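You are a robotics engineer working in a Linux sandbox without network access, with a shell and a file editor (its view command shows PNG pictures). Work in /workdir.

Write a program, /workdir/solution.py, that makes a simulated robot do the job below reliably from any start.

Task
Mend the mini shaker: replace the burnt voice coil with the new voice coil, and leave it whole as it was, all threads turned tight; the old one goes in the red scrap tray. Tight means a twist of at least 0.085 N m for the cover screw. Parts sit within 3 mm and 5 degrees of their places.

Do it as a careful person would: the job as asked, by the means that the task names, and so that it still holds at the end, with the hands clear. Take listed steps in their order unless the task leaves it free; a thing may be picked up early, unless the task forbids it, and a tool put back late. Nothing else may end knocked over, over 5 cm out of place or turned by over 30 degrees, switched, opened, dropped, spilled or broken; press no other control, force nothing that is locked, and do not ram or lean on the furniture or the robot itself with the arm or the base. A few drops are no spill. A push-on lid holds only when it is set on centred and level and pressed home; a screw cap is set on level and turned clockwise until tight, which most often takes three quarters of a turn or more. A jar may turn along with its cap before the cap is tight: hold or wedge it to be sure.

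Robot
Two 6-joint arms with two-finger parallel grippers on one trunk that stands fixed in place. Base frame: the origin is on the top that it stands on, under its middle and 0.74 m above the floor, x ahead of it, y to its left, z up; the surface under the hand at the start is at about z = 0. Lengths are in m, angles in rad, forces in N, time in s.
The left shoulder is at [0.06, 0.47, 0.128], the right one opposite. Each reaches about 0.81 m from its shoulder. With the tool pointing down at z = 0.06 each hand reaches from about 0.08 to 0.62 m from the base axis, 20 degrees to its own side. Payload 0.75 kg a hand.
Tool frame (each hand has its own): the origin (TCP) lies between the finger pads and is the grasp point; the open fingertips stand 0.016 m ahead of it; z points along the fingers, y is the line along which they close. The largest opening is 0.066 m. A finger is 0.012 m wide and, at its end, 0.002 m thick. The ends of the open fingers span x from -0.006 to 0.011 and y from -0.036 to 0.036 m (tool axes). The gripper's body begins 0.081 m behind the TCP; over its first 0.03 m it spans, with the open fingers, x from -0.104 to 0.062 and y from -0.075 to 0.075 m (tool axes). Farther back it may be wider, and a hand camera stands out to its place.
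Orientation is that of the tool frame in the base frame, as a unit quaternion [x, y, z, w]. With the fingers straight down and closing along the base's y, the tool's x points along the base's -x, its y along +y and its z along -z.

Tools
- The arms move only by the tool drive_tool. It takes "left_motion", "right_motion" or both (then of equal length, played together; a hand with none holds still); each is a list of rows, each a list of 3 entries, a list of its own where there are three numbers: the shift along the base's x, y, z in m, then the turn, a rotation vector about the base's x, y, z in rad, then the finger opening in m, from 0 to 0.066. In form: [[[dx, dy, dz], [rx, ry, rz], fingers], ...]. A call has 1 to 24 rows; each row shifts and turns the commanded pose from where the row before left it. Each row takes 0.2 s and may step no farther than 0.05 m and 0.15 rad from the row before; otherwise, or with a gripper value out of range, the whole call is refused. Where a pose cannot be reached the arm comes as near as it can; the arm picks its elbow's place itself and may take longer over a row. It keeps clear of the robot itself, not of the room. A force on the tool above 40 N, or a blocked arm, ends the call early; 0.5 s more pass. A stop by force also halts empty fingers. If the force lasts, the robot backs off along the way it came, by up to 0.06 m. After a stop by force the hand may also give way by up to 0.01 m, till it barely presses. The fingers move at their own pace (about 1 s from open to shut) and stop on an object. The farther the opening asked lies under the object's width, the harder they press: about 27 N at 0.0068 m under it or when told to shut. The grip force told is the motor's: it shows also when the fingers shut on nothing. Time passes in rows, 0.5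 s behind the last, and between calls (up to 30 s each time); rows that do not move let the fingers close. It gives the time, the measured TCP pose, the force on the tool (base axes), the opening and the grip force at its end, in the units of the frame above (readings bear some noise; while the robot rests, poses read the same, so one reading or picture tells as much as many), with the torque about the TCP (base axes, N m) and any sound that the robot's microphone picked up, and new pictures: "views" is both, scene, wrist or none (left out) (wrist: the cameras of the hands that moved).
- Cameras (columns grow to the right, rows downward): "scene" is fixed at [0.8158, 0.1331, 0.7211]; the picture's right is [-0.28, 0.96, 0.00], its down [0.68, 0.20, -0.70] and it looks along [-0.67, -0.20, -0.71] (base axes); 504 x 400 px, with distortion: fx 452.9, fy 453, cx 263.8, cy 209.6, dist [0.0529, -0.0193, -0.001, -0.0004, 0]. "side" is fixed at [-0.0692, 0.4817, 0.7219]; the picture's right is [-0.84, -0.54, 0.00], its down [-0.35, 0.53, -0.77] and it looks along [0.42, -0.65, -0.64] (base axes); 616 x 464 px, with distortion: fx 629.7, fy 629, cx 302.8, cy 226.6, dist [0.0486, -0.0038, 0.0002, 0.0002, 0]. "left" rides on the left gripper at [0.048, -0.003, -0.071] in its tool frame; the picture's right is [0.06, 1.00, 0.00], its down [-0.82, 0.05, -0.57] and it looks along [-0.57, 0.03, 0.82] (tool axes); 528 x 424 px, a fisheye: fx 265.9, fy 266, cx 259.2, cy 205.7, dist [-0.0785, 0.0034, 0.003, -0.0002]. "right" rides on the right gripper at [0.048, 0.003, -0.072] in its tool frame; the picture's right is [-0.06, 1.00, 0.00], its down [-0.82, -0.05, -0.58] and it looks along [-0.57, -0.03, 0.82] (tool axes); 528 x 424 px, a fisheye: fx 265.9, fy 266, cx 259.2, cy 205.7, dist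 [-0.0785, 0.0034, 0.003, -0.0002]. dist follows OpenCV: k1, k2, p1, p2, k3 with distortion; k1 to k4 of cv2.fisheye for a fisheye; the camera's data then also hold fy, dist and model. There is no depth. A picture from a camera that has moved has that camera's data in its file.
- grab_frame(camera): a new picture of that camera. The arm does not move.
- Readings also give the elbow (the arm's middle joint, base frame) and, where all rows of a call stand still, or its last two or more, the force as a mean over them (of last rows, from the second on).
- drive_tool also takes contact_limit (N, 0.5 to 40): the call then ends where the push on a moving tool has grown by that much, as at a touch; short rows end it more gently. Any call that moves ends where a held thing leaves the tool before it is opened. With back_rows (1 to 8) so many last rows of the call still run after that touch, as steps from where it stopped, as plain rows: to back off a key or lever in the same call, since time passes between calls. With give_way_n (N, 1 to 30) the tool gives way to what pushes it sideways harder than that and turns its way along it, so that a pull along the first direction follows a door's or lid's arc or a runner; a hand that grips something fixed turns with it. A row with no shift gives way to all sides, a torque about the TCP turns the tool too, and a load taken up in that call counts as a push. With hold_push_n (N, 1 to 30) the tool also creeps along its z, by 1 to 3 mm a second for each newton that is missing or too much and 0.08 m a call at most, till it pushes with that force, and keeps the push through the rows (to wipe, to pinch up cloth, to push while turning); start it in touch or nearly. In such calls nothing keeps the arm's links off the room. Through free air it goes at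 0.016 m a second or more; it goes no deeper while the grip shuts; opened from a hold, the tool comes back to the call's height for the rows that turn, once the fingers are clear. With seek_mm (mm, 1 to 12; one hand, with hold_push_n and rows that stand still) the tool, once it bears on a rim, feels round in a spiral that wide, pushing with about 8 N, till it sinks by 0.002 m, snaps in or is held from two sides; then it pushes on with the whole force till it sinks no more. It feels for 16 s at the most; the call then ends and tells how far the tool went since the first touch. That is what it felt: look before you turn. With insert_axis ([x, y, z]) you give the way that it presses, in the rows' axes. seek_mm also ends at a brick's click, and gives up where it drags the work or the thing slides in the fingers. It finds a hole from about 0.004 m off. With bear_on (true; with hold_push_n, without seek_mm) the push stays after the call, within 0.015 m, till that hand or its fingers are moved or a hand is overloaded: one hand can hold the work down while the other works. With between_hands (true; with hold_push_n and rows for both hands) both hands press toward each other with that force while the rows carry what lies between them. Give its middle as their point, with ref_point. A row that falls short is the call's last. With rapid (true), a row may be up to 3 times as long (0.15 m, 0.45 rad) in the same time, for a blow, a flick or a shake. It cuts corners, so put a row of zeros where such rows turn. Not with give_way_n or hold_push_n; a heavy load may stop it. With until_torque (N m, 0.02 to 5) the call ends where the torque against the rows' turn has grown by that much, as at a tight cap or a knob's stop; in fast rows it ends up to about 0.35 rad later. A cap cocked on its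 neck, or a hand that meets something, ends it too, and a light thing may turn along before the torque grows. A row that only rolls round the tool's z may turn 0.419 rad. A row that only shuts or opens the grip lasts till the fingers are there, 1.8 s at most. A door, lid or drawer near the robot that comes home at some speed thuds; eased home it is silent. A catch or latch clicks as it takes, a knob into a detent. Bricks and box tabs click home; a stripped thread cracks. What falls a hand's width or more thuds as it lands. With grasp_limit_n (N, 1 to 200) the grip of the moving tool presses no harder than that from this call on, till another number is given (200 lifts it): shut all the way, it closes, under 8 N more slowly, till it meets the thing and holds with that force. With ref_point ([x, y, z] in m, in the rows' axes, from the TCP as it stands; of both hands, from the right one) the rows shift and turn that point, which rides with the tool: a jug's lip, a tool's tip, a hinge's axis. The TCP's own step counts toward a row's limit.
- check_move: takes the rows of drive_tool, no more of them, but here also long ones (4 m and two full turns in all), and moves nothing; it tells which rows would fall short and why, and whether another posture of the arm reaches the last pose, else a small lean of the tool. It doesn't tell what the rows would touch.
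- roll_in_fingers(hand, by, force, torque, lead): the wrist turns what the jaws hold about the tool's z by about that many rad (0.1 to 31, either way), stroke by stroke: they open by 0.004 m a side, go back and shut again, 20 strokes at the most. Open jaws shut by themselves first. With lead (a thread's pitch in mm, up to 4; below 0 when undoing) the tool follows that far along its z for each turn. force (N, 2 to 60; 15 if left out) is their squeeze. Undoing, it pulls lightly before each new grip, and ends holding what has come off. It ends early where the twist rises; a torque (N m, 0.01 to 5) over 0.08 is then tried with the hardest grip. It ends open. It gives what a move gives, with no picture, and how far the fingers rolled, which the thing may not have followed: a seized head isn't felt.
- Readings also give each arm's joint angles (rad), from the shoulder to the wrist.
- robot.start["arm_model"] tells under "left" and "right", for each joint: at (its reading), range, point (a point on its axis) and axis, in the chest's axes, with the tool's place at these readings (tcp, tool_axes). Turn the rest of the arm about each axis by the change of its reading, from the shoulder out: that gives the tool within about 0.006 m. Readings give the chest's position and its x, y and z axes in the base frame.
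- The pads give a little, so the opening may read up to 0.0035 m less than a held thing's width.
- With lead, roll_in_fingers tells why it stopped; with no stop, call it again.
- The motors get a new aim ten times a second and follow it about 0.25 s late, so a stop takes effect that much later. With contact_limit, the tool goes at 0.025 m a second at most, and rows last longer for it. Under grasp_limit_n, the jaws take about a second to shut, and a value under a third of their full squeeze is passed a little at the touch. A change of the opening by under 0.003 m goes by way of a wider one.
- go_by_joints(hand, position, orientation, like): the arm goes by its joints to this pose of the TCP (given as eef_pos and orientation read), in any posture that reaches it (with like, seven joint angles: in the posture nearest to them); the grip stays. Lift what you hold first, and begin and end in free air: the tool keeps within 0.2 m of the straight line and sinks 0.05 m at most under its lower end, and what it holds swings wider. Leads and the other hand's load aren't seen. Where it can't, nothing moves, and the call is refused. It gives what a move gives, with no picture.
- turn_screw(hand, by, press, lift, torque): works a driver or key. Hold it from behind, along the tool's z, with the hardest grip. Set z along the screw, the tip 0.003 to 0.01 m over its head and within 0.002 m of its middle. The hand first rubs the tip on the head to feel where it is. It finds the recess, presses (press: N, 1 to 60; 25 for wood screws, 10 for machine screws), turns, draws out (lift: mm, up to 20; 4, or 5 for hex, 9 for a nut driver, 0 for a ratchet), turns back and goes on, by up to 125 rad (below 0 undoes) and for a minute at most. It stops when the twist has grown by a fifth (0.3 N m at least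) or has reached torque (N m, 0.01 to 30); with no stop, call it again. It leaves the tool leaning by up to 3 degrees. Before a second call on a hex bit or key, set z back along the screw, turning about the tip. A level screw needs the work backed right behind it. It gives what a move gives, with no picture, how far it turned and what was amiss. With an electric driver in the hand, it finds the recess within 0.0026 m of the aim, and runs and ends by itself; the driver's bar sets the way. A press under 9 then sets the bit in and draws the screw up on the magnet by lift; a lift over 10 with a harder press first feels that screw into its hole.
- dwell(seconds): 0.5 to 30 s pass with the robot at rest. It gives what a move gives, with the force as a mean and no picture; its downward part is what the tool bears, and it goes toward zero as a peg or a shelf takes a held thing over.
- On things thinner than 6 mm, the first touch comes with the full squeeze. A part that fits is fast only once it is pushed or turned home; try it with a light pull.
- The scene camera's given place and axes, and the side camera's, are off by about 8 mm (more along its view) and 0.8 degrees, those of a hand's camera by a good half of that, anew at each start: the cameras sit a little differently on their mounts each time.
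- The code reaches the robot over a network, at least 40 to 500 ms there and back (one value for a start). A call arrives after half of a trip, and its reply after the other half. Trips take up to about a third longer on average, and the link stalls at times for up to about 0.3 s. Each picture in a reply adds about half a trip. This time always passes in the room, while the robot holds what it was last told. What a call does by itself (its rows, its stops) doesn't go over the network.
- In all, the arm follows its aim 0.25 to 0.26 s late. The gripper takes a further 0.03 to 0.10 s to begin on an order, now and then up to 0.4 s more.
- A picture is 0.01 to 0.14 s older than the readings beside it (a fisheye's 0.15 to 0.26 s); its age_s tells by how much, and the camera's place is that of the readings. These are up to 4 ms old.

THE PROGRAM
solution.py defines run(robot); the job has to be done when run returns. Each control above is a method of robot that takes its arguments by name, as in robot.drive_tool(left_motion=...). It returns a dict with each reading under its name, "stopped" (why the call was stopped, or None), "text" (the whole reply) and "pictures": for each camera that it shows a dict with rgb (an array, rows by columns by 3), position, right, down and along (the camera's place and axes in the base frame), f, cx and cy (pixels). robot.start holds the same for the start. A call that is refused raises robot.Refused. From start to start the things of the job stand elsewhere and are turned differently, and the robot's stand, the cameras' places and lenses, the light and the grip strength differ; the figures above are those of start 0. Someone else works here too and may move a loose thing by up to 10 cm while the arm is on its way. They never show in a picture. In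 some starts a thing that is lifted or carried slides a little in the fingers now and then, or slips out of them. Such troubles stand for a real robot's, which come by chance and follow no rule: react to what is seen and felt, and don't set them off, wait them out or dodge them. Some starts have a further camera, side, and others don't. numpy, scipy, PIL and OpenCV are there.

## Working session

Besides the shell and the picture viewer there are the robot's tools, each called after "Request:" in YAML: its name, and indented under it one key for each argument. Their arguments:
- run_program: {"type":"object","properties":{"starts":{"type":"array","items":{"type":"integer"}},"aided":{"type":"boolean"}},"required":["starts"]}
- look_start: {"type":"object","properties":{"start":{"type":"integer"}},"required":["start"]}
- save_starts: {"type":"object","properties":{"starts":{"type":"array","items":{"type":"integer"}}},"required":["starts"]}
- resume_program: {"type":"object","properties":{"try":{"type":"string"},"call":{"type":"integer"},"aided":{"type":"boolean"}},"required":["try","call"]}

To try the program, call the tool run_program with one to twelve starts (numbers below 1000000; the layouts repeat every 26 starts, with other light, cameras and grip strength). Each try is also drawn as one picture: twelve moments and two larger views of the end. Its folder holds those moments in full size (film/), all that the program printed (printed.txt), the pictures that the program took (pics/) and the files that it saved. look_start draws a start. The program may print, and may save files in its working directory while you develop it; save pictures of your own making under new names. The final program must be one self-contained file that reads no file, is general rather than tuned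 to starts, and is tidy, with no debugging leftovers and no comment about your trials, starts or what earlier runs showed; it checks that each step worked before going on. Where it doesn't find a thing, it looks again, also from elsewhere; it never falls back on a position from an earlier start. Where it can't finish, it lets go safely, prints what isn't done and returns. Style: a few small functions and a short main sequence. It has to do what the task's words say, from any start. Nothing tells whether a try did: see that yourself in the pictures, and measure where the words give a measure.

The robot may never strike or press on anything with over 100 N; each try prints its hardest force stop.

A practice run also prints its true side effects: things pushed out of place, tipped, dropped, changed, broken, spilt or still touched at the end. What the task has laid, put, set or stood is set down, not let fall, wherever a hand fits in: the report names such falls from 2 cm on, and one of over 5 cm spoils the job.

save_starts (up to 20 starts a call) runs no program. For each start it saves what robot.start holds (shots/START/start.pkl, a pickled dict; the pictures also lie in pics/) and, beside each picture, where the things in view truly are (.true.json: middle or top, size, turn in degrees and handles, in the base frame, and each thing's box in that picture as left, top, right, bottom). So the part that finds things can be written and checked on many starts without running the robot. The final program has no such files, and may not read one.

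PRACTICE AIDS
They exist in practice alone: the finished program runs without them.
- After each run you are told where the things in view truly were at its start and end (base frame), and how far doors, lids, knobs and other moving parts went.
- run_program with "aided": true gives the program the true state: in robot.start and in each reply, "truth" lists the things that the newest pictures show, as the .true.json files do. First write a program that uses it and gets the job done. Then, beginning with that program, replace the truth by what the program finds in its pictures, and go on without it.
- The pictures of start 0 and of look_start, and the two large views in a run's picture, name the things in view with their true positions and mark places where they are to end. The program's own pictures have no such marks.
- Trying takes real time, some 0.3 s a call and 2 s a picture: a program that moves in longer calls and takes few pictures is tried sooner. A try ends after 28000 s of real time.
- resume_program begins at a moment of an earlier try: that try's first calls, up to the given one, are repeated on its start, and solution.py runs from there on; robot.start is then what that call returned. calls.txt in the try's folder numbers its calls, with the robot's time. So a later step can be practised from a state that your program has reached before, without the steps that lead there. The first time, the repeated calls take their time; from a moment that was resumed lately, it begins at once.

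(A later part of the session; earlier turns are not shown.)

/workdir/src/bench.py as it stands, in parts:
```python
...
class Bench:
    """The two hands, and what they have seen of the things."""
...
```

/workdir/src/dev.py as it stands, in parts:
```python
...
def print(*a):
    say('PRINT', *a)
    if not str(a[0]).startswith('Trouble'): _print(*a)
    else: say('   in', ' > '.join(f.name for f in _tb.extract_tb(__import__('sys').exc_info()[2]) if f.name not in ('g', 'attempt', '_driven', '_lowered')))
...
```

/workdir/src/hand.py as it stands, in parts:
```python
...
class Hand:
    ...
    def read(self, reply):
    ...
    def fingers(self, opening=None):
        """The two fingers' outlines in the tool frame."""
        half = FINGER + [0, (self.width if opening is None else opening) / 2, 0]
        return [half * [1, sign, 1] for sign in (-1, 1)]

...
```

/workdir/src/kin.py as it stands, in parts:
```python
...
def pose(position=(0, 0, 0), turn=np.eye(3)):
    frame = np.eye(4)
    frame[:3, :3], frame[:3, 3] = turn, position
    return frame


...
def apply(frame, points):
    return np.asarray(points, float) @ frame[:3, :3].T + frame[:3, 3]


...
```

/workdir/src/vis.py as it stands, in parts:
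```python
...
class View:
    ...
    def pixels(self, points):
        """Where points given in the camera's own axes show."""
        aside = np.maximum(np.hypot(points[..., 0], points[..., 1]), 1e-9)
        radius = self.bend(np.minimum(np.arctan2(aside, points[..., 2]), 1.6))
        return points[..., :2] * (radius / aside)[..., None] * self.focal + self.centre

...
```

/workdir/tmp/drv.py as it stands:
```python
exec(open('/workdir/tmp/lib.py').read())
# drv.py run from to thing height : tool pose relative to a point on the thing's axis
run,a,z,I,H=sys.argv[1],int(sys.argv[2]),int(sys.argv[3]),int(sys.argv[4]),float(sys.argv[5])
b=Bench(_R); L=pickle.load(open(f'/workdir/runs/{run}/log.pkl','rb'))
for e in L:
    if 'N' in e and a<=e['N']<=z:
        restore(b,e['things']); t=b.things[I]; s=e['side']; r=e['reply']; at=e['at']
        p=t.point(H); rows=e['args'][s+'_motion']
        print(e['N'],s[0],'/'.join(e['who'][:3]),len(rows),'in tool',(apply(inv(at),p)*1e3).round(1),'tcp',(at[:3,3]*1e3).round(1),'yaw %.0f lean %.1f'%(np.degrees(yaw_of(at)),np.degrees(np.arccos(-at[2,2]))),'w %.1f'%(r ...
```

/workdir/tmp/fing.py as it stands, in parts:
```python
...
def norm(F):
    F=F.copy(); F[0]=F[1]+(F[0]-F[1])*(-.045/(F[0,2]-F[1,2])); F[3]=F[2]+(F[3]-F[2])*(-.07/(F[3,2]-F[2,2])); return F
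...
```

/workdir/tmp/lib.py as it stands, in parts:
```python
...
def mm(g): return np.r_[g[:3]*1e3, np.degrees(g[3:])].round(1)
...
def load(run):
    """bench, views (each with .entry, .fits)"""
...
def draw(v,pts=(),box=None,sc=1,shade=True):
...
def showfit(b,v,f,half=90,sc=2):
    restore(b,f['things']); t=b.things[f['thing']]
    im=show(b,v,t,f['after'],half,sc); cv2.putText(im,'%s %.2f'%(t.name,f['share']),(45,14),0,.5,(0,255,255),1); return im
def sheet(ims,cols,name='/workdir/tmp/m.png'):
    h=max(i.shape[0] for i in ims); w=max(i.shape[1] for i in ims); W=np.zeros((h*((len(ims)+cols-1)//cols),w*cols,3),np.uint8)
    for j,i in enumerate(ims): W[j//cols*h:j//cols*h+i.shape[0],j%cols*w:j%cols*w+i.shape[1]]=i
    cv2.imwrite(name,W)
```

```bash
cd /workdir && for s in 37 47 30; do echo == $s; sed -n '/STEP 10/,$p' runs/039_start$s/say.txt | grep -E "fit shaker|STEP|PRINT|gauge|SWING" | awk '/fit shaker/{gsub(/\[ */,"["); s=sprintf("%s %s,%s y%s",$1,$7,$8,$11); if($5>0.6 && (($8-py)^2+(substr($7,2)-px)^2>1.0)){printf "<%s> ",s; px=substr($7,2); py=$8}; next} /gauge/{printf "%.1f ",$NF*1000; next} /SWING/{printf "SW%s ",$1; next} {printf "\n%s %s %s %s %s %s %s %s %s %s: ",$1,$3,$4,$5,$6,$7,$8,$9,$10,$11}'; echo; done
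```

```text
== 37

[483 STEP 10 run_in      : <[485 [322.2,79.1 yyaw> <[490 [321.9,77.3 y87> 5.4 4.9 4.0 3.2 2.1 1.1 <[535 [321.4,78.2 y88> 0.5 -0.2 
[552 STEP 11 run_in      : <[556 [321.8,80. y88> 6.4 5.6 4.8 <[593 [320.5,80.1 y86> 3.9 3.1 1.9 1.4 
[624 PRINT Trouble: the left hand was stopped in row: 0.7 
[645 PRINT Trouble: the left hand was stopped in row: 0.5 
[661 PRINT Trouble: the left hand was stopped in row: <[667 [316.8,81.9 y83> 0.4 
[679 PRINT Trouble: the left hand was stopped in row: <[684 [311.3,85.8 y77> 0.5 
[695 PRINT Trouble: the left hand was stopped in row: 0.4 
[711 PRINT Trouble: the left hand was stopped in row: 
[711 STEP 12 withdraw      : 
[715 PRINT Not done: running the second screw in, tightening: 
== 47

[533 STEP 10 run_in      : <[536 [403.9,-49.3 y116> 6.2 
[546 PRINT Trouble: the fingers have lost a cover screw.: <[557 [404.,-50.4 yyaw> 5.9 6.0 <[578 [401.1,-50.5 y119> 5.1 4.3 <[604 [398.5,-50. y121> 3.4 <[614 [397.5,-49.1 y122> 2.5 <[620 [396.9,-49.9 y122> 1.7 0.8 0.2 <[649 [397.7,-49.3 y122> 0.3 
[660 STEP 11 run_in      : <[664 [397.1,-48.4 y122> <[669 [398.6,-47.5 y121> 5.5 <[678 [397.5,-48.3 y122> 5.1 4.1 <[692 [397.1,-49.6 y121> 3.2 2.3 1.2 0.4 -0.2 
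[725 PRINT Trouble: the right hand was stopped in row: <[730 [396.9,-50.6 y120> -0.5 
[743 PRINT Trouble: the right hand was stopped in row: <[753 [398.5,-50.3 y118> -0.4 -0.3 
[771 STEP 12 g      : <[787 [395.6,-51.2 y119> SW[810 SW[852 SW[891 SW[916 
[918 STEP 13 g      : <[922 [396.5,-50.1 y119> <[934 [398.,-50.1 y119> SW[958 SW[996 SW[1033 SW[1071 SW[1108 <[1122 [397.,-50.4 y119> SW[1145 SW[1184 SW[1226 SW[1259 SW[1301 
[1303 PRINT Trouble: the key won't take hold in a: SW[1342 SW[1384 SW[1423 SW[1452 SW[1492 SW[1531 <[1545 [398.,-49.9 y119> SW[1568 SW[1607 SW[1644 SW[1683 
[1685 PRINT Trouble: the key won't take hold in a: <[1689 [396.8,-49.6 y119> SW[1724 <[1738 [397.7,-50.1 y119> SW[1763 SW[1801 SW[1831 SW[1862 
[1864 STEP 14 return_key      : 
[1924 STEP 15 withdraw      : 
[1928 PRINT The shaker is mended.    : 
== 30

[430 STEP 10 run_in      : <[432 [273.1,-100.5 y57> <[437 [272.3,-99.9 yyaw> 6.2 <[447 [274.3,-100.8 y60> 5.3 
[452 PRINT Trouble: the right hand was stopped in row: <[457 [273.1,-100.6 y57> 4.9 <[471 [273.7,-101.5 y60> 4.0 3.3 <[484 [274.4,-100.3 y59> 2.3 1.5 <[500 [274.,-101.3 y59> 0.6 0.3 
[518 STEP 11 run_in      : <[527 [273.8,-99.8 y59> 5.5 <[536 [273.6,-101. y59> 4.7 <[546 [272.3,-99.5 y60> 3.8 <[553 [273.4,-100.1 y58> 2.8 1.8 1.1 <[582 [272.2,-100.2 y59> 0.4 <[589 [272.1,-99.2 y60> -0.2 
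[595 STEP 12 g      : 
[608 PRINT Trouble: the hex key has slipped in the: 
[614 PRINT Trouble: the hex key has slipped in the: 
[618 PRINT Trouble: the hex key has slipped in the: 
[622 PRINT Trouble: the hex key has slipped in the: <[626 [271.3,-100.5 y57> <[638 [272.7,-100.4 y57> SW[660 
[662 STEP 13 g      : <[678 [274.1,-100.5 y57> SW[697 
[699 PRINT Trouble: the right hand was stopped in row: 
[731 PRINT Trouble: the hex key can't be found. : 
[764 PRINT Trouble: the hex key can't be found. : 
[797 PRINT Trouble: the hex key can't be found. : 
[830 PRINT Trouble: the hex key can't be found. : 
[863 PRINT Trouble: the hex key can't be found. : 
[863 STEP 14 withdraw      : 
[867 PRINT Not done: tightening the second screw, putting the: 
```

```bash
cd /workdir && python3 tmp/drv.py 039_start37 600 682 9 0.0805 | grep -vE "face|trim" | cut -c1-200; python3 - <<'E'
import pickle
L=pickle.load(open('/workdir/runs/039_start37/log.pkl','rb'))
for e in L:
    if e.get('n') in (624,645) and 'reply' in e: print([l for l in e['reply']['text'].split('\n') if not l.startswith(('left_','right_','chest','time'))], e['reply']['stopped'])
E
```

```text
602 l move/settle/stroke 4 in tool [ 2.1 -0.2 15.2] tcp [317.2  38.2  96.6] yaw 95 lean 0.3 w 17.7 slack [ 2 11 12 -4 -1  3] tw -0.02 F [ 0 -1  3] 
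604 l open_to/stroke/spin 1 in tool [ 2.1 -0.4 15.2] tcp [317.   38.2  96.6] yaw 95 lean 0.1 w 7.8 slack [-2  0  0  2  2 -2] tw -0.01 F [ 5 -7  1] 
605 l roll/stroke/spin 14 in tool [ 2.8 -1.  14.5] tcp [314.9  37.   96. ] yaw 146 lean 1.0 w 7.7 slack [ 0  0 -3 -3  5 -9] tw 0.05 F [-1  3  0] 
606 l open_to/stroke/spin 1 in tool [ 2.8 -1.  14.5] tcp [314.9  37.   96. ] yaw 146 lean 1.0 w 17.7 slack [ 0  0 -3 -3  5  2] tw 0.00 F [ 3 -6  1] 
610 l move/settle/stroke 4 in tool [ 4.3 -0.5 12.4] tcp [316.7  40.4  93.6] yaw 95 lean 0.3 w 17.7 slack [ 1  1  6 -2  0  1] tw -0.03 F [ 2 -4  1] 
613 l open_to/stroke/spin 1 in tool [ 4.4 -0.5 13.9] tcp [316.7  40.5  95.1] yaw 95 lean 0.3 w 7.8 slack [ 0  0  4  0 -4  5] tw 0.05 F [-5  7  0] 
614 l roll/stroke/spin 14 in tool [ 5.4 -1.3 13.3] tcp [312.6  38.2  94.6] yaw 146 lean 0.9 w 7.8 slack [-3  0  2 -1 -2 -4] tw 0.06 F [0 0 0] 
615 l open_to/stroke/spin 1 in tool [ 5.4 -1.3 13.8] tcp [312.6  38.2  95.1] yaw 146 lean 1.0 w 17.8 slack [-3  0  4 -1 -4  0] tw -0.01 F [-5  7 -3] 
621 l move/settle/stroke 4 in tool [ 2.9 -0.1 14.2] tcp [316.6  39.3  95.5] yaw 95 lean 0.1 w 17.8 slack [-3  0 10  2 -2  1] tw 0.02 F [ 3 -5  2] 
623 l open_to/stroke/spin 1 in tool [ 2.7 -0.3 15. ] tcp [316.4  39.1  96.4] yaw 95 lean 0.2 w 7.7 slack [-1  0  3  0 -2  5] tw 0.01 F [-6  7  1] 
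624 l roll/stroke/spin 14 in tool [ 2.2 -1.4 16.3] tcp [314.5  36.2  97.7] yaw 158 lean 0.8 w 0.0 slack [0 0 0 0 0 0] tw -0.04 F [ 2 -5  1] STOP
625 l relax/recover/attempt 1 in tool [ 2.2 -1.4 16.2] tcp [314.5  36.2  97.6] yaw 158 lean 0.8 w 0.0 slack [0 0 0 0 0 0] tw -0.03 F [ 3 -6  2] 
626 l move/recover/attempt 9 in tool [ 3.1 -2.2 66. ] tcp [314.1  36.3 147.3] yaw 158 lean 0.9 w 0.0 slack [  1 -13 -15  -4   4  -2] tw 0.01 F [ 3 -3 -4] 
628 l move/go/inspect 24 in tool [-35.8 -21.5  83.9] tcp [320.6  77.9 165.3] yaw -63 lean 0.4 w 66.0 slack [ 2 -5 -6 -3  2 18] tw -0.02 F [  8 -13   2] 
629 l move/go/inspect 3 in tool [-34.1 -27.3  84.7] tcp [321.2  79.6 166.2] yaw -56 lean 0.3 w 66.0 slack [ 2 -5 -7 -1  4  6] tw 0.01 F [ 10 -13   2] 
631 l move/go/approach 3 in tool [ 4.6 -1.6 62.9] tcp [320.   34.1 144.3] yaw -60 lean 0.8 w 17.7 slack [  6  23 -13  -2   8  11] tw -0.03 F [-6 12 -4] 
632 l move/go/approach 5 in tool [ 1.5  1.4 25.6] tcp [316.4  34.1 107. ] yaw -59 lean 0.7 w 17.7 slack [ -1   6  10   0  -8 -11] tw 0.02 F [0 0 3] 
633 l relax/approach/spin 1 in tool [ 1.4  1.4 25.5] tcp [316.3  34.2 106.9] yaw -59 lean 0.8 w 17.7 slack [0 0 0 0 0 2] tw 0.02 F [-3  5 -2] 
637 l move/settle/stroke 5 in tool [ 2.3 -2.   9.9] tcp [314.8  38.4  91.1] yaw 95 lean 0.7 w 17.7 slack [ -6 -22  20   3 -11  -6] tw 0.00 F [  8 -14   0] 
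638 l move/settle/stroke 4 in tool [ 4.1 -0.6 11.6] tcp [315.9  40.4  92.8] yaw 95 lean 0.2 w 17.7 slack [ -3 -15   6   2   2   1] tw -0.01 F [  8 -14  -1] 
639 l move/settle/stroke 4 in tool [ 1.5  1.7 15.8] tcp [318.4  38.2  97. ] yaw 95 lean 0.7 w 17.7 slack [  1 -13  -4  -3   4   3] tw -0.05 F [ 0 -3 -4] 
640 l move/settle/stroke 4 in tool [ 4.4  0.4 10.3] tcp [317.   40.7  91.5] yaw 96 lean 0.6 w 17.7 slack [ 3  8 10 -1 -6 -2] tw 0.04 F [-6 11 -1] 
641 l move/settle/stroke 4 in tool [ 4.5  0.4 12.6] tcp [316.9  40.8  93.8] yaw 96 lean 0.1 w 17.7 slack [ 4 -9  3 -1  2 -2] tw 0.01 F [ 3 -4 -3] 
644 l open_to/stroke/spin 1 in tool [ 1.1 -0.4 14.8] tcp [316.4  37.7  95.9] yaw 95 lean 0.8 w 7.8 slack [ 0  1  1 -4 -2 11] tw 0.00 F [-2  2 -1] 
645 l roll/stroke/spin 14 in tool [ 4.5  1.1 15.9] tcp [319.5  33.3  97.3] yaw -40 lean 2.3 w 0.0 slack [0 0 0 0 0 0] tw 0.03 F [-3  4 -1] STOP
646 l relax/recover/attempt 1 in tool [ 4.6  0.9 15.8] tcp [319.7  33.3  97.1] yaw -40 lean 2.3 w 0.0 slack [ 0 -1  1  0  0 -2] tw 0.03 F [-2  5 -2] 
647 l move/recover/attempt 9 in tool [ 6.1  0.7 63.1] tcp [320.4  33.9 144.4] yaw -39 lean 1.8 w 0.0 slack [  1 -17 -10   4   4 -16] tw -0.03 F [ 4 -6 -3] 
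649 l move/go/inspect 7 in tool [-28.5 -23.1  86.3] tcp [320.2  73.2 167.4] yaw -57 lean 0.3 w 66.0 slack [ -8 -13  10   0   3  -1] tw 0.02 F [  8 -13   1] 
651 l move/go/approach 3 in tool [ 3.  -0.9 61.9] tcp [318.8  34.6 143.1] yaw -60 lean 0.1 w 18.5 slack [ 3 14 -1  1 -6 10] tw 0.03 F [-6 11 -4] 
652 l move/go/approach 5 in tool [ 2.8  0.2 28. ] tcp [318.   34.3 109.2] yaw -59 lean 0.2 w 18.5 slack [ 3 13  0 -3  4 -5] tw 0.00 F [-1  1  4] 
653 l relax/approach/spin 1 in tool [ 2.7  0.2 27.8] tcp [317.9  34.3 109.1] yaw -59 lean 0.2 w 18.5 slack [0 0 0 0 0 0] tw 0.00 F [ 1 -2  0] 
657 l move/settle/stroke 5 in tool [ 2.5  0.9 10.9] tcp [317.6  38.6  91.9] yaw 95 lean 0.3 w 18.5 slack [ -1 -22  12  -2  -5   1] tw 0.03 F [ 3 -6 -4] 
658 l move/settle/stroke 4 in tool [ 4.1  0.2 12.4] tcp [316.8  40.2  93.4] yaw 96 lean 0.3 w 18.5 slack [  4 -18   8  -2  -4  -2] tw 0.01 F [  9 -14   0] 
660 l open_to/stroke/spin 1 in tool [ 2.8 -0.5 13.4] tcp [316.3  38.8  94.4] yaw 95 lean 0.2 w 7.9 slack [-1  1  2 -1  0  5] tw -0.05 F [-3  5  0] 
661 l roll/stroke/spin 14 in tool [-1.   2.2 13.1] tcp [319.1  37.7  94.1] yaw 148 lean 1.2 w 0.0 slack [0 0 0 0 0 0] tw -0.02 F [ 2 -3  0] STOP
662 l relax/recover/attempt 1 in tool [-1.1  2.1 13. ] tcp [319.2  37.5  93.9] yaw 148 lean 1.2 w 0.0 slack [0 0 0 0 2 0] tw -0.04 F [ 2 -3  1] 
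663 l move/recover/attempt 9 in tool [-2.6  0.  66.8] tcp [319.5  36.4 147.8] yaw 149 lean 1.5 w 0.0 slack [  0 -17  -1  -2  -1 -14] tw 0.02 F [ 1 -1 -4] 
665 l move/go/inspect 24 in tool [-30.9 -16.4  87.3] tcp [320.8  71.4 168.1] yaw -69 lean 0.4 w 66.0 slack [ -5 -16  14   2  -2   0] tw 0.00 F [  8 -13   1] 
666 l move/go/inspect 4 in tool [-31.1 -26.6  88.3] tcp [321.7  77.  169.2] yaw -56 lean 0.1 w 66.0 slack [  0 -12   7  -1  -2  -2] tw 0.00 F [  9 -14   3] 
668 l move/go/approach 3 in tool [ 5.3  2.2 56.3] tcp [311.8  32.5 137.6] yaw -60 lean 0.3 w 18.3 slack [-4  5  5  3 -4 -2] tw -0.03 F [-6 10 -2] 
669 l move/go/approach 4 in tool [ 1.3 -1.7 24.9] tcp [313.4  38.  106.1] yaw -59 lean 0.6 w 18.3 slack [ 1 14  2  0 -2 -5] tw -0.02 F [ 1 -2  2] 
670 l relax/approach/spin 1 in tool [ 2.  -1.8 24.9] tcp [313.8  37.5 106.1] yaw -59 lean 0.4 w 18.3 slack [0 0 0 0 3 1] tw -0.05 F [  6 -10   0] 
674 l move/settle/stroke 5 in tool [ 6.1  0.3 16.4] tcp [311.1  44.5  97.3] yaw 95 lean 0.4 w 18.3 slack [  4   1 -12  -1   7   7] tw -0.02 F [ 3 -5 -3] 
675 l move/settle/stroke 4 in tool [ 4.4  0.4 15.5] tcp [311.4  42.8  96.4] yaw 95 lean 0.3 w 18.3 slack [ 4 16 -6 -1  2 -2] tw 0.01 F [-7 12 -2] 
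676 l move/settle/stroke 4 in tool [ 2.7  0.7 13.3] tcp [311.8  41.1  94.3] yaw 95 lean 0.3 w 18.3 slack [ 2 13 -4  1  5  0] tw -0.01 F [-6  9  0] 
678 l open_to/stroke/spin 1 in tool [ 2.8 -0.4 12.8] tcp [310.7  41.1  93.8] yaw 95 lean 0.1 w 8.7 slack [-2 -1  0  0 -2  5] tw 0.02 F [ 2 -3  0] 
679 l roll/stroke/spin 14 in tool [ 5.4  0.9 14. ] tcp [312.7  33.5  95.1] yaw -65 lean 2.2 w 0.0 slack [0 0 0 0 0 0] tw 0.04 F [ 4 -7  2] STOP
680 l relax/recover/attempt 1 in tool [ 5.3  0.9 13.8] tcp [312.6  33.7  94.9] yaw -65 lean 2.2 w 0.0 slack [ 0  1 -2  0  1 -3] tw -0.02 F [ 4 -6  2] 
681 l move/recover/attempt 9 in tool [ 6.5  0.8 64.8] tcp [312.7  34.3 146. ] yaw -64 lean 2.0 w 0.0 slack [ -1 -13  -6   3   0 -14] tw 0.03 F [ 0  0 -4] 
["left joints allow a turn about the tool's z of: [0.524, -5.585]", 'stopped in row 14 (left hand): the held thing left the tool; the commanded pose is now the measured one'] stopped in row 14 (left hand): the held thing left the tool; the commanded pose is now the measured one
["left joints allow a turn about the tool's z of: [3.316, -2.618]", 'stopped in row 8 (left hand): the held thing left the tool; the commanded pose is now the measured one'] stopped in row 8 (left hand): the held thing left the tool; the commanded pose is now the measured one
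```

```bash
cd /workdir && grep -A2 SWING runs/039_start47/say.txt | grep -v '^--' | cut -c1-130 | head -60; grep -A2 SWING runs/039_start30/say.txt | cut -c1-130
```

```text
[810 1261] SWING [0.24 0.  ] from [ 0.6 -0.4  2.5] to [-1.3  0.4 -1.3] 
    tw 3 -2 2 2 3 5 23 34 
    z  1.1 0.9 -0.4 -1.1 -1.0 -0.9 -1.2 -1.3
[852 1333] SWING [-0.8  0. ] from [0.6 1.  3.7] to [-0.3  0.1 -3.7] 
    tw -1 -6 5 0 -3 3 6 -5 -7 -15 -8 -3 -2 -13 -4 -7 -15 -11 -10 -6 27 
    z  -0.6 -0.6 -0.4 -0.4 -0.4 -0.7 -0.9 -0.7 -1.0 -1.1 -1.3 -1.3 -1.2 -1.1 -1.5 -1.8 -1.9 -2.8 -2.9 -3.7 -3.7
[891 1397] SWING [-0.8  0. ] from [-0.1 -0.2  1.8] to [ 0.7 -0.6 -0.7] 
    tw -4 -6 -5 3 -1 -5 -2 -6 2 4 -9 -7 -5 -5 -11 -8 -11 -8 -11 -6 -7 
    z  0.7 -0.3 0.3 0.5 0.2 0.2 0.2 0.1 0.2 0.0 -0.3 -0.2 -0.1 -0.6 -0.8 -1.0 -0.9 -0.9 -1.3 -1.1 -0.7
[916 1438] SWING [0.16 1.  ] from [0.2 0.7 2.7] to [ 0.4 -0.1 -3.7] 
    tw -1 -7 -3 2 -4 -8 0 30 34 
    z  -0.1 -1.1 -1.2 -2.4 -3.4 -3.4 -3.3 -3.5 -3.7
[958 1508] SWING [-0.8  0. ] from [-0.2  1.1  1.4] to [ 0.4  0.4 -3.5] 
    tw -1 -3 0 -6 -6 -4 -2 -3 -5 -3 3 -1 -12 1 -8 4 -8 2 -6 -9 -9 
    z  0.5 0.4 0.1 1.0 0.8 0.6 0.7 0.7 0.6 0.5 0.5 0.4 0.3 0.2 0.0 -0.0 -0.1 -0.2 -0.2 -1.8 -3.5
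[996 1571] SWING [-0.8  0. ] from [-0.2 -0.4  1.6] to [ 0.   0.4 -3.8] 
    tw 0 3 -5 1 2 -1 -6 -5 3 -2 -5 -2 -3 -1 -2 -2 -2 -5 -10 -13 -15 
    z  1.1 1.0 0.5 0.2 0.9 0.8 0.9 0.8 0.7 0.5 0.4 0.5 0.2 0.0 -0.8 -0.8 -0.1 -1.0 -1.9 -3.5 -3.8
[1033 1632] SWING [-0.8  0. ] from [ 0.2 -0.1  2.6] to [ 0.4  0.6 -1. ] 
    tw -4 -2 -1 0 -3 3 -4 -3 2 -1 -7 -5 -6 -4 -5 -4 -5 -7 -5 1 -8 
    z  0.8 1.1 -0.3 -0.0 0.8 0.8 0.9 0.9 0.6 0.5 0.5 0.5 0.4 0.4 0.2 0.1 -0.0 -0.5 -0.0 -0.2 -1.0
[1071 1694] SWING [-0.8  0. ] from [-0.   0.4  1.4] to [-0.   0.1 -3.5] 
    tw -4 -2 -5 -7 -6 -5 1 -5 -8 -5 1 2 -1 1 -5 -4 -11 -9 -15 -8 -9 
    z  0.2 0.2 0.1 -0.4 -0.5 0.4 -0.2 0.4 0.2 0.6 -0.7 -0.8 -1.0 -0.9 -0.9 -1.1 -1.2 -1.3 -1.5 -3.0 -3.5
[1108 1755] SWING [-0.8  0. ] from [-0.8 -0.2  1.2] to [-0.   0.1 -0.2] 
    tw -5 -5 -5 0 -4 -2 -7 -4 -8 -2 -2 3 3 -4 -4 -6 -1 -6 -8 -2 -8 
    z  1.2 1.0 1.1 1.0 0.8 0.9 1.1 0.9 0.7 1.0 0.8 0.8 0.6 0.4 0.3 0.5 0.5 0.5 0.4 -0.1 -0.2
[1145 1816] SWING [-0.8  0. ] from [ 0.5 -0.9  1.9] to [ 0.   0.  -0.6] 
    tw -3 -3 -4 -4 -8 -4 -4 -2 3 -7 -3 -7 4 -10 -2 -3 -4 -8 -10 -11 -10 
    z  1.2 0.1 0.8 1.0 1.2 1.1 1.0 0.7 0.9 0.6 0.8 0.5 0.3 0.2 0.3 0.3 0.1 -0.9 -0.8 -0.6 -0.6
[1184 1879] SWING [-0.8  0. ] from [0.2 0.5 1.3] to [-0.1  1.1 -1.1] 
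    tw -3 -2 -5 -6 -5 -2 -3 -6 3 -1 -4 0 -6 -4 -5 -8 -7 -6 -8 -5 -6 
    z  1.1 1.1 1.3 1.1 0.5 0.1 -0.7 -0.4 -0.4 -0.1 -0.4 -0.5 -0.9 -0.9 -0.1 -0.3 -1.1 -0.7 -1.3 -1.2 -1.1
[1226 1947] SWING [-0.8  0. ] from [-0.  -0.2  1.9] to [ 0.4 -0.3 -1. ] 
    tw -5 -4 -7 0 -6 -7 -5 -7 -4 -4 -9 -4 1 -5 -3 -3 -4 -5 -6 -7 -5 
    z  1.0 0.9 1.1 0.9 0.9 1.0 0.8 0.7 0.9 0.6 0.6 0.7 0.3 0.4 0.0 0.3 0.2 0.1 0.2 0.0 -1.0
[1259 2000] SWING [-0.08  0.  ] from [ 0.6 -0.2  1.5] to [ 1.2 -0.4 -1.7] 
    tw -2 -2 3 -1 -5 -3 2 3 -2 26 21 27 
    z  -0.1 -0.1 0.2 0.5 -0.4 -0.7 -1.1 -1.4 -1.4 -1.5 -1.5 -1.7
[1301 2070] SWING [-0.8  0. ] from [-1.4  0.4  1.6] to [-0.9 -0.1  0.1] 
    tw -8 -6 -4 -6 0 -1 -7 3 1 -3 -9 -11 -6 -9 -6 -5 -3 -6 -8 -7 -6 
    z  1.2 1.1 1.2 1.0 1.1 1.2 1.0 1.0 1.1 0.8 0.5 0.5 0.4 0.6 0.5 0.5 0.5 0.3 0.1 0.3 0.1
[1342 2135] SWING [-0.8  0. ] from [ 0.2 -0.2  2.1] to [ 0.8 -0.4 -2.4] 
    tw 2 -3 -1 -1 -7 -4 0 -8 1 -2 3 -10 -5 -11 -10 3 -5 -8 -1 -1 -1 
    z  0.8 1.0 0.9 1.0 0.7 0.8 0.8 0.6 0.6 0.5 -0.1 -0.4 -0.6 -0.6 0.0 -0.6 -0.6 -0.5 -0.8 -0.9 -2.4
[1384 2202] SWING [-0.8  0. ] from [-0.6 -0.1  1.2] to [-0.   0.5  0.8] 
    tw 1 -5 1 4 -5 -6 -3 7 -2 -1 -8 1 1 -9 -7 -10 -4 -2 -2 -1 -3 
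    z  -0.4 -0.1 0.2 0.2 0.8 0.6 0.6 0.7 0.5 0.4 2.0 -0.0 0.0 1.1 0.3 1.0 0.4 0.6 0.5 1.0 0.8
[1423 2266] SWING [-0.8  0. ] from [-0.4 -0.2  2.7] to [-0.8 -0.8 -0. ] 
    tw -3 -7 -4 1 -6 -6 -5 -10 -2 -2 -4 1 -10 -1 -6 -5 -5 1 -7 -2 -1 
    z  0.8 0.9 0.8 0.7 0.7 0.7 0.7 0.5 0.4 0.3 0.4 0.3 0.3 0.2 -0.0 -0.5 -0.1 -0.1 -0.6 -0.5 -0.0
[1452 2314] SWING [-0.16  0.  ] from [-0.2  0.9  1.8] to [ 0.8  0.7 -0.9] 
    tw -5 -3 -2 -6 -6 2 -8 -1 0 -5 0 29 34 
    z  1.3 1.5 0.9 1.4 1.4 0.1 0.4 0.8 1.1 -0.6 -0.8 -0.7 -0.9
[1492 2381] SWING [-0.8  0. ] from [-0.7  0.1  2.1] to [-0.1  0.1 -1.2] 
    tw 4 3 -6 -3 1 -4 -4 -4 2 -5 -3 -6 -2 -5 -9 -7 -9 -2 -2 -4 -13 
    z  0.5 0.4 1.1 0.9 0.8 0.8 0.6 0.7 0.7 -0.4 -0.6 -0.5 0.6 -0.2 -0.3 -0.4 -0.1 0.1 -1.1 -0.6 -1.2
[1531 2445] SWING [-0.8  0. ] from [ 1.1 -0.4  1.4] to [0.1 0.4 0.7] 
    tw 1 -4 -1 -4 -4 0 -4 -3 -5 -8 1 -1 -5 5 -4 -3 -3 -5 -1 -6 -1 
    z  1.1 1.0 1.1 1.0 1.2 1.0 1.0 0.8 0.8 0.6 0.4 0.2 0.3 0.6 0.2 0.8 0.9 0.7 0.9 0.9 0.7
[660 983] SWING [-0.72  1.  ] from [-0.3 -0.6  1.1] to [ 0.3  0.  -2.7] 
    tw 3 -6 -8 -3 -9 -4 -9 -11 -8 7 -5 -11 1 1 -5 -8 0 15 17 17 
    z  0.2 0.2 -0.2 0.1 -0.2 -0.0 -0.0 0.0 -0.0 0.0 -0.3 -0.5 -0.9 -1.3 -1.6 -2.2 -2.6 -2.5 -2.6 -2.7
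--
[697 1041] SWING [-0.48  1.  ] from [-0.7 -0.5  2.5] to [ 0.3  0.2 -2.8] 
    tw 0 -3 -1 -2 5 -9 -7 -5 -4 2 -6 -14 -11 5 4 18 23 
    z  0.3 0.5 0.5 0.3 0.6 0.3 0.5 0.3 -0.3 -1.0 -1.4 -2.4 -2.3 -2.3 -2.6 -2.7 -2.8
```

```bash
cd /workdir && sed -n '/STEP 12/,/\[700/p' runs/039_start30/say.txt | cut -c1-150 | grep -v '^    ' | head -50;  python3 tmp/drv.py 039_start30 676 700 9 0.0805 | cut -c1-200
```

```text
[595 884] STEP 12 g
[599 894]   fit hex key 1.00 at [ 371.6 -413.6   56.4] yaw 14 tilt 0.4 moved [ 5.8  1.6  0.7 -0.   0.2  0.1]
[601 896]   fit hex key 0.83 at [ 371.4 -413.7   56.1] yaw 14 tilt 0.2 moved [-0.2 -0.1 -0.3  0.2 -0.  -0.2]
[608 906]   fit hex key 0.22 at [ 372.1 -412.9  105.7] yaw 14 tilt 2.1 moved [-1.6  0.  -4.  -0.6 -1.7  0.2]
[608 906]   fit hex key 0.43 at [ 372.9 -412.6  102.6] yaw 16 tilt 3.6 moved [-0.8  0.3 -7.1 -0.5 -3.2  1.7]
[608 906] PRINT Trouble: the hex key has slipped in the fingers.
[608 906]    in tighten > take_key > pick > check_hold
[610 910] recover -> None
[614 917]   fit hex key 0.26 at [292.8 -63.2 141.1] yaw 15 tilt 1.6 moved [-0.7  0.6 -2.6 -0.8 -1.1  1.2]
[614 917]   fit hex key 0.48 at [296.6 -63.2 132.7] yaw 14 tilt 3.8 moved [  3.1   0.7 -11.    0.6  -4.2   0.9]
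[614 917] PRINT Trouble: the hex key has slipped in the fingers.
[614 917]    in tighten > hover > check_hold
[616 920] recover -> None
[618 921]   fit hex key 0.22 at [292.7 -63.1 140.4] yaw 16 tilt 1.8 moved [-1.2  0.3 -2.1 -0.7 -0.7  1.7]
[618 921]   fit hex key 0.21 at [294.4 -62.5 140.3] yaw 16 tilt 4.3 moved [ 0.5  0.9 -2.2 -0.1 -4.6  2.3]
[618 921] PRINT Trouble: the hex key has slipped in the fingers.
[618 921]    in tighten > hover > check_hold
[620 923] recover -> None
[622 925]   fit hex key 0.28 at [293.3 -61.5 142.4] yaw 14 tilt 0.9 moved [-0.9  0.  -1.6 -0.4 -0.6  0.1]
[622 925]   fit hex key 0.54 at [298.6 -61.2 132.3] yaw 14 tilt 5.6 moved [  4.4   0.3 -11.7   1.   -5.9  -0.3]
[622 925] PRINT Trouble: the hex key has slipped in the fingers.
[622 925]    in tighten > hover > check_hold
[624 927] recover -> None
[626 929]   fit hex key 0.32 at [292.2 -61.7 146.2] yaw 15 tilt 0.6 moved [-2.2 -0.3 -2.7 -0.2 -0.6  0.3]
[626 929]   fit hex key 0.81 at [295.2 -61.1 135.1] yaw 15 tilt 1.4 moved [  0.8   0.2 -13.8   0.1  -1.4   0.7]
[626 929]   fit shaker 0.97 at [ 271.3 -100.5   37.2] yaw 57 tilt 0.1 moved [-0.8 -1.2 -1.  -0.3 -0.1 -2.7]
[638 949]   fit hex key 0.88 at [296.7 -65.3 131.7] yaw 106 tilt 1.7 moved [ 0.5 -1.1 -1.1 -1.6 -0.3 -0.7]
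[638 949]   fit shaker 0.98 at [ 272.7 -100.4   38.1] yaw 57 tilt 0.1 moved [ 1.4  0.   0.9  0.1  0.  -0.1]
[660 983] SWING [-0.72  1.  ] from [-0.3 -0.6  1.1] to [ 0.3  0.  -2.7] 
[662 986] tighten cover screw -> None
[662 986] KEPT 13 662
[662 986] STEP 13 g
[666 991]   fit hex key 0.86 at [ 248.  -140.3  147.8] yaw 15 tilt 0.8 moved [-0.4 -0.4  1.  -0.5 -0.1  0.5]
[666 991]   fit shaker 0.87 at [ 272.3 -100.8   36.9] yaw 57 tilt 0.2 moved [-0.4 -0.4 -1.2  0.   0.   0.2]
[678 1011]   fit hex key 0.90 at [ 248.4 -137.3  130.2] yaw 107 tilt 1.3 moved [-1.   1.4 -0.7  1.   1.  -0. ]
[678 1011]   fit shaker 0.91 at [ 274.1 -100.5   38.2] yaw 57 tilt 0.3 moved [ 1.8  0.3  1.2  0.1 -0.  -0.4]
[697 1041] SWING [-0.48  1.  ] from [-0.7 -0.5  2.5] to [ 0.3  0.2 -2.8] 
[699 1045] STOPPED stopped in row 6 (right hand): the held thing left the tool; the commanded pose is now the measured one
[699 1045] PRINT Trouble: the right hand was stopped in row 6 (right hand): the held thing left the tool; the commanded pose is now the measured one.
[699 1045]    in tighten > move > send > drive
[702 1048] recover -> None
[704 1051]   fit hex key 0.10 at [ 256.  -133.   134.3] yaw 36 tilt 0.8 moved [ 7.1  4.1 -0.8 -0.1  0.3 -2.8]
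[706 1054]   fit hex key 0.12 at [ 250.4 -137.9  134.2] yaw 43 tilt 0.8 moved [ 1.6 -0.9 -1.   0.2  0.2  4.4]
[708 1059]   fit hex key 0.06 at [ 245.9 -135.2  133.8] yaw 42 tilt 0.3 moved [-2.9  1.8 -1.4 -0.3 -0.2  3.1]
[710 1062]   fit hex key 0.11 at [ 255.9 -134.1  135.6] yaw 37 tilt 0.8 moved [ 7.1  3.   0.4 -0.1  0.3 -1.5]
[723 1082]   fit hex key 0.11 at [265.7 216.2  52.5] yaw 143 tilt 0.2 moved [ 6.6  7.9 -2.5 -0.   0.2  7.6]
[723 1082]   fit hex key 0.08 at [266.8 205.1  57.6] yaw 145 tilt 0.9 moved [ 7.  -1.8  2.6 -0.2  0.9 -4.5]
[723 1082]   fit hex key 0.04 at [262.8 212.7  53.7] yaw 123 tilt 0.3 moved [ 4.2  2.9 -1.3 -0.1  0.2  3. ]
[725 1086]   fit hex key 0.08 at [456.4 247.7  61.4] yaw 119 tilt 0.3 moved [ 2.2  7.5  6.4 -0.1  0.3 -1.3]
[725 1086]   fit hex key 0.05 at [449.  244.9  49.8] yaw 132 tilt 0.0 moved [-5.   4.6 -5.2  0.   0.  -2.8]
676 r move/tighten/attempt 6 in tool [ 52.6  -0.4 109.2] tcp [ 249.3 -138.3  200.4] yaw 97 lean 26.0 w 14.8 slack [-1  4 -4  2  0 -3] tw -0.13 F [-5 -6 -5] 
677 r move/tighten/attempt 6 in tool [ 52.5  -0.4 109.1] tcp [ 248.8 -138.7  200.2] yaw 106 lean 26.1 w 14.8 slack [ -2   9 -11   1   7   2] tw 0.02 F [-5 -4 -3] 
679 r move/settle/tighten 4 in tool [ 49.7   1.1 108.2] tcp [ 250.5 -137.9  199.3] yaw 106 lean 24.9 w 14.8 slack [ 2  7 -5 -1 -1  3] tw 0.00 F [-5 -5 -2] 
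680 r trim/settle/tighten 3 in tool [ 49.2  -0.4 108.4] tcp [ 249.9 -138.4  199.3] yaw 106 lean 24.8 w 14.8 slack [ 0  0  0  0 -3 -2] tw -0.04 F [-2  0 -2] 
681 r move/swing_key/swing_key 4 in tool [ 50.2   1.2 105.5] tcp [ 250.1 -136.8  197.1] yaw 106 lean 25.1 w 14.8 slack [ 1  8 11 -3  0  2] tw -0.01 F [1 2 7] 
682 r move/swing_key/swing_key 5 in tool [ 49.7   0.4 105.9] tcp [ 249.9 -137.5  197.2] yaw 101 lean 25.1 w 14.8 slack [ 0 -8 13 -2 -1 -3] tw -0.06 F [3 4 1] 
683 r move/swing_key/swing_key 5 in tool [ 48.9   0.3 106.3] tcp [ 249.6 -138.5  197.2] yaw 97 lean 25.2 w 14.8 slack [ 0 -4  8 -2  2 -2] tw -0.02 F [4 6 3] 
684 r move/swing_key/swing_key 5 in tool [ 48.3  -0.2 106.4] tcp [ 249.5 -138.8  197.1] yaw 93 lean 25.0 w 14.8 slack [ 1 -7 11 -4 -4  2] tw 0.09 F [6 7 4] 
685 r move/swing_key/swing_key 5 in tool [ 49.2   0.3 106.3] tcp [ 249.7 -138.   197.4] yaw 88 lean 25.1 w 14.8 slack [-2 -7 12 -2 -1 -1] tw 0.07 F [4 6 4] 
686 r move/swing_key/swing_key 5 in tool [ 48.6   0.1 106.3] tcp [ 249.9 -138.5  197.1] yaw 83 lean 25.1 w 14.8 slack [-1 -6 11 -1  0 -9] tw -0.07 F [2 2 0] 
687 r move/swing_key/swing_key 5 in tool [ 48.5  -0.2 106.5] tcp [ 249.7 -138.7  197.2] yaw 79 lean 25.0 w 14.8 slack [ 1 -7 12 -6 -4 -2] tw -0.01 F [5 8 4] 
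688 r move/swing_key/swing_key 5 in tool [ 48.1  -0.3 106.5] tcp [ 249.8 -138.8  197.1] yaw 74 lean 24.9 w 14.8 slack [ 1 -8 13 -8 -6  1] tw 0.01 F [5 8 3] 
689 r move/swing_key/swing_key 5 in tool [ 47.5  -0.3 106.1] tcp [ 249.5 -138.8  196.5] yaw 70 lean 24.7 w 14.8 slack [ 0 -8 12 -7 -7  3] tw -0.02 F [5 8 3] 
690 r move/swing_key/swing_key 5 in tool [ 47.   -0.1 105.5] tcp [ 249.7 -138.8  195.8] yaw 65 lean 24.6 w 14.8 slack [-1 -8 10 -7 -7  1] tw 0.02 F [2 4 0] 
691 r move/swing_key/swing_key 5 in tool [ 48.    0.  104.7] tcp [ 250.2 -138.   195.4] yaw 60 lean 24.8 w 14.8 slack [-2 -7  8 -6 -2 -4] tw -0.01 F [4 8 2] 
692 r move/swing_key/swing_key 5 in tool [ 47.5  -0.  103.8] tcp [ 250.5 -138.1  194.4] yaw 56 lean 24.8 w 14.8 slack [  1   6   7 -11   0   1] tw -0.08 F [ 0 -1  4] 
693 r move/swing_key/swing_key 5 in tool [ 47.7  -0.1 103.8] tcp [ 250.  -138.   194.5] yaw 51 lean 24.9 w 14.8 slack [-2  8  9 -8 -1  4] tw -0.07 F [0 1 5] 
694 r move/swing_key/swing_key 5 in tool [ 47.8   0.  103.8] tcp [ 250.1 -137.9  194.5] yaw 47 lean 24.8 w 15.0 slack [  0   8  -4 -14   1  19] tw 0.19 F [-3 -7 -4] 
695 r move/swing_key/swing_key 5 in tool [ 47.4   0.2 103.6] tcp [ 250.1 -137.8  194.1] yaw 43 lean 24.7 w 15.0 slack [  0   6  -2 -13   0  19] tw 0.20 F [-3 -7 -4] 
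696 r move/swing_key/swing_key 5 in tool [ 47.6   0.3 103.5] tcp [ 250.1 -137.6  194.1] yaw 39 lean 24.7 w 15.2 slack [ -1   5  -1 -12   0  23] tw 0.31 F [-4 -7 -4] 
697 r move/swing_key/swing_key 5 in tool [ 47.6   0.5 103.4] tcp [ 249.8 -138.   194. ] yaw 34 lean 24.9 w 15.4 slack [-2 10 -7 -9  6 23] tw 0.30 F [-3 -6 -4] 
698 r move/tighten/attempt 5 in tool [ 46.8   0.3 103.9] tcp [ 249.6 -137.9  194.2] yaw 38 lean 24.5 w 15.0 slack [ 0 -9 11 -5 -5  3] tw -0.11 F [4 9 2] 
699 r move/tighten/attempt 6 in tool [ 50.9  -1.  113.6] tcp [ 248.9 -137.6  204.7] yaw 38 lean 24.5 w 0.0 slack [0 0 0 0 0 0] tw 0.01 F [0 0 0] STOP
700 r relax/recover/attempt 1 in tool [ 50.8  -1.  113.6] tcp [ 248.9 -137.6  204.7] yaw 38 lean 24.5 w 0.0 slack [0 0 0 0 0 0] tw 0.05 F [0 0 0] 
```

```bash
cd /workdir && cat > tmp/q2.py <<'E'
exec(open('/workdir/tmp/lib.py').read())
ims=[]
for run,ns in (('039_start30',(601,608,614,626,678,704)),('039_start47',(787,934))):
    b,V=load(run)
    for v in V:
        if v.n in ns:
            F=[f for f in v.fits if f['thing']==6]; ims.append(showfit(b,v,max(F,key=lambda f:f['share']),None,.75))
sheet(ims,4)
E
python3 tmp/q2.py;  python3 tmp/drv.py 039_start30 599 610 6 0.1005 | cut -c1-200
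```

```text
600 r move/go/pick 9 in tool [18.1  1.4 41.9] tcp [ 370.2 -415.2  147.5] yaw 14 lean 25.9 w 33.1 slack [ 3 -4  9  0 -2  0] tw 0.00 F [8 1 2] 
602 r move/pick/take_key 7 in tool [ 3.9 -1.8 10.9] tcp [ 369.9 -412.1  113.2] yaw 15 lean 25.5 w 33.1 slack [-6  4  9  5  2 -2] tw 0.01 F [2 0 3] 
603 r move/settle/pick 4 in tool [ 3.  -0.9  8.6] tcp [ 370.3 -412.9  110.7] yaw 14 lean 25.5 w 33.1 slack [-3  3 12  1 -4 -3] tw -0.05 F [2 0 5] 
604 r trim/settle/pick 3 in tool [ 3.  -0.   8.8] tcp [ 370.5 -413.8  110.8] yaw 14 lean 25.5 w 33.1 slack [ 0  0  0 -2  0  2] tw -0.03 F [-2  0 -4] 
605 r open_to/pick/take_key 1 in tool [3.3 0.  8.9] tcp [ 370.7 -413.8  111. ] yaw 14 lean 25.6 w 15.0 slack [1 0 1 0 0 2] tw 0.02 F [1 0 0] 
606 r move/pick/take_key 6 in tool [3.3 0.  8.9] tcp [ 372.4 -412.9  131.6] yaw 15 lean 25.9 w 16.1 slack [ 1 -7 -8 -7  6 10] tw 0.02 F [ 1  2 -7] 
607 r move/pick/take_key 7 in tool [3.3 0.  8.9] tcp [ 372.7 -413.1  165.2] yaw 14 lean 26.1 w 14.8 slack [ 2 -5 -6 -3  5  3] tw 0.02 F [ 0  0 -7] 
609 r move/recover/attempt 9 in tool [3.3 0.  8.9] tcp [ 372.4 -413.4  216. ] yaw 14 lean 26.0 w 14.8 slack [  3  -5 -10  -4   1  -2] tw -0.02 F [ 1 -1 -6] 
```

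View /workdir/tmp/m.png

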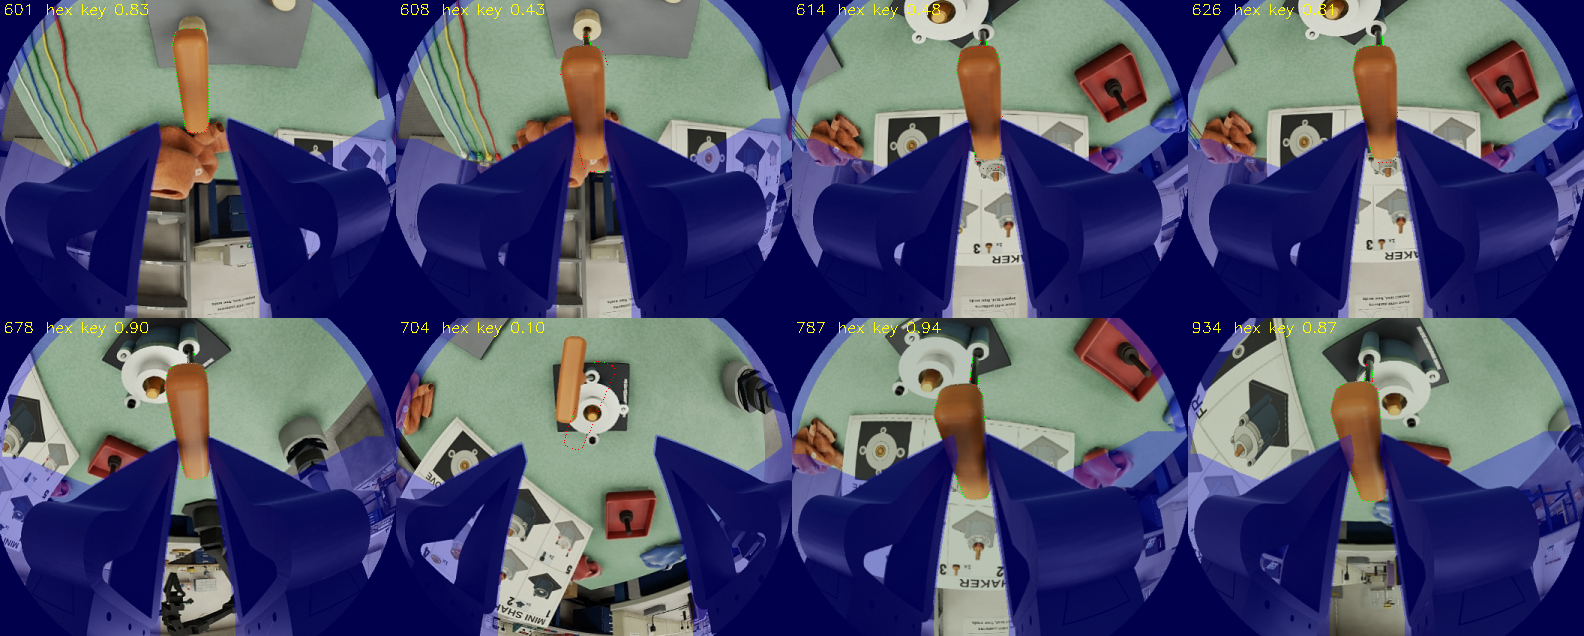

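```bash
cd /workdir && cat > tmp/q6.py <<'E'
exec(open('/workdir/tmp/lib.py').read())
ims=[]
for run in ('039_start47','039_start30','039_start37'):
    b,V=load(run); 
    for side in ('right','left'):
        W=[v for v in V if v.entry['side']==side and v.entry['width']>.06]; v=W[min(10,len(W)-1)]
        h=b.right if side=='right' else b.left; m=v.entry['mount']; h.width=v.entry['width']
        pts=[(v.pixels(apply(inv(m),np.vstack([np.linspace(a,c,25) for a,c in zip(f,f[1:])]))),(0,0,255)) for f in h.fingers()]
        ims.append(draw(v,pts,None,1,False)); print(run,side,mm(gap(m,h.told_mount)))
sheet(ims,3)
E
python3 tmp/q6.py
cat > tmp/slides.py <<'E'
exec(open('/workdir/tmp/lib.py').read())
b=Bench(_R)
for d in sorted(sum((glob.glob(f'/workdir/runs/{r}_start*') for r in sys.argv[1:]),[])):
    if not os.path.exists(d+'/log.pkl'): continue
    L=pickle.load(open(d+'/log.pkl','rb')); out=[]; n=0
    for e in L:
        if e['name']=='fit' and e.get('axes') and e['share']>.6:
            t=b.things[e['thing']]; m=pose(UP*t.pinch); g=gap(e['after']@m,e['before']@m); n+=1
            if np.linalg.norm(g[:3])>.003 or np.linalg.norm(g[3:])>.07: out.append('%d %s %s'%(e['n'],t.name[-5:],mm(g).round().astype(int).tolist()))
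    print(d[-11:],n,out)
E
python3 tmp/slides.py 03[0-9]
```

```text
039_start47 right [-0.3  7.3  3.4  0.1 -0.8 -0.1]
039_start47 left [-2.4  2.8  0.9 -0.2  0.3 -0.1]
039_start30 right [ 0.8  0.7  3.5  0.1 -0.2  0.1]
039_start30 left [ 1.3  0.9 -0.8 -0.5 -0.  -0.1]
039_start37 right [ 2.5  4.1 -3.9  0.1 -0.5 -0.2]
039_start37 left [-2.4  3.3  7.7 -0.4  0.2 -0.3]
/030_start0 20 ['145 haker [-6, 7, 0, 0, 0, -8]']
030_start11 164 ['312  coil [1, 0, -4, 0, 0, 0]', '554 cover [-1, 1, 0, -1, -1, -6]']
030_start21 32 ['24 haker [-2, -2, -2, -1, 1, -1]']
/030_start4 135 []
031_start11 0 []
032_start11 28 ['312  coil [1, 0, -4, 0, 0, 0]']
/033_start4 34 ['54 x key [4, 2, 1, 0, 0, 0]']
/034_start4 0 []
/035_start4 16 []
/036_start4 22 ['225 x key [-1, 0, 1, 1, 2, 7]', '239 x key [0, 1, -1, 1, -1, -6]', '239 haker [-3, -3, 0, 0, 0, -7]', '297 x key [0, -1, 0, 0, 2, 9]']
/037_start0 34 []
037_start11 11 []
037_start14 10 ['21 haker [2, -2, -2, 0, -1, 0]']
037_start21 107 ['24 haker [-2, -2, -2, -1, 1, -1]', '319  ring [0, 1, -3, 0, 0, 1]', '325  tray [1, -2, 3, 2, 0, 0]', '373  coil [2, 0, -2, 0, 0, 0]']
037_start24 11 ['13 haker [0, -4, 0, -2, 2, 0]']
/037_start4 69 ['24 haker [-1, 3, -4, 1, 0, 0]', '27 haker [-1, -1, 4, 0, 0, 0]', '333  coil [4, 1, 2, 1, 0, 0]']
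039_start28 59 ['319  coil [3, 3, -4, 0, -2, 0]']
039_start29 62 ['295  tray [-1, -5, 5, 2, 0, 0]', '332  coil [-7, -2, 4, 7, 1, 5]']
039_start30 124 ['267  tray [2, -1, 2, 2, -2, 0]', '302  coil [6, 1, 2, 0, 0, 0]', '393 cover [3, 4, 1, 0, 0, 0]', '399 cover [-3, -4, -1, 0, 0, 1]', '599 x key [6, 2, 1, 0, 0, 0]', '626 x key [0, 0, -14, 0, -1, 1]']
039_start32 117 ['326  coil [-2, 0, 2, 0, 5, 1]', '497  coil [2, 0, -3, -1, -3, 0]', '500  coil [-1, 0, 3, 1, 2, 1]']
039_start37 124 ['333  coil [2, 1, -4, 0, 0, 0]', '667 haker [-3, 2, 0, 0, 0, -3]', '684 haker [-6, 4, 0, 0, 0, -6]']
039_start47 219 ['17 haker [-1, 0, 4, 0, 0, 0]', '26 haker [-4, 0, 4, 2, 0, 1]', '369  coil [-1, 0, -4, 1, -1, 0]', '541 haker [1, 0, 4, 0, 0, 1]', '552 haker [-1, 0, -4, 0, 0, -1]', '775 x key [6, -1, 1, 0, 0, -3]', '787 haker [-3, -1, -2, 0, 0, 0]']
```

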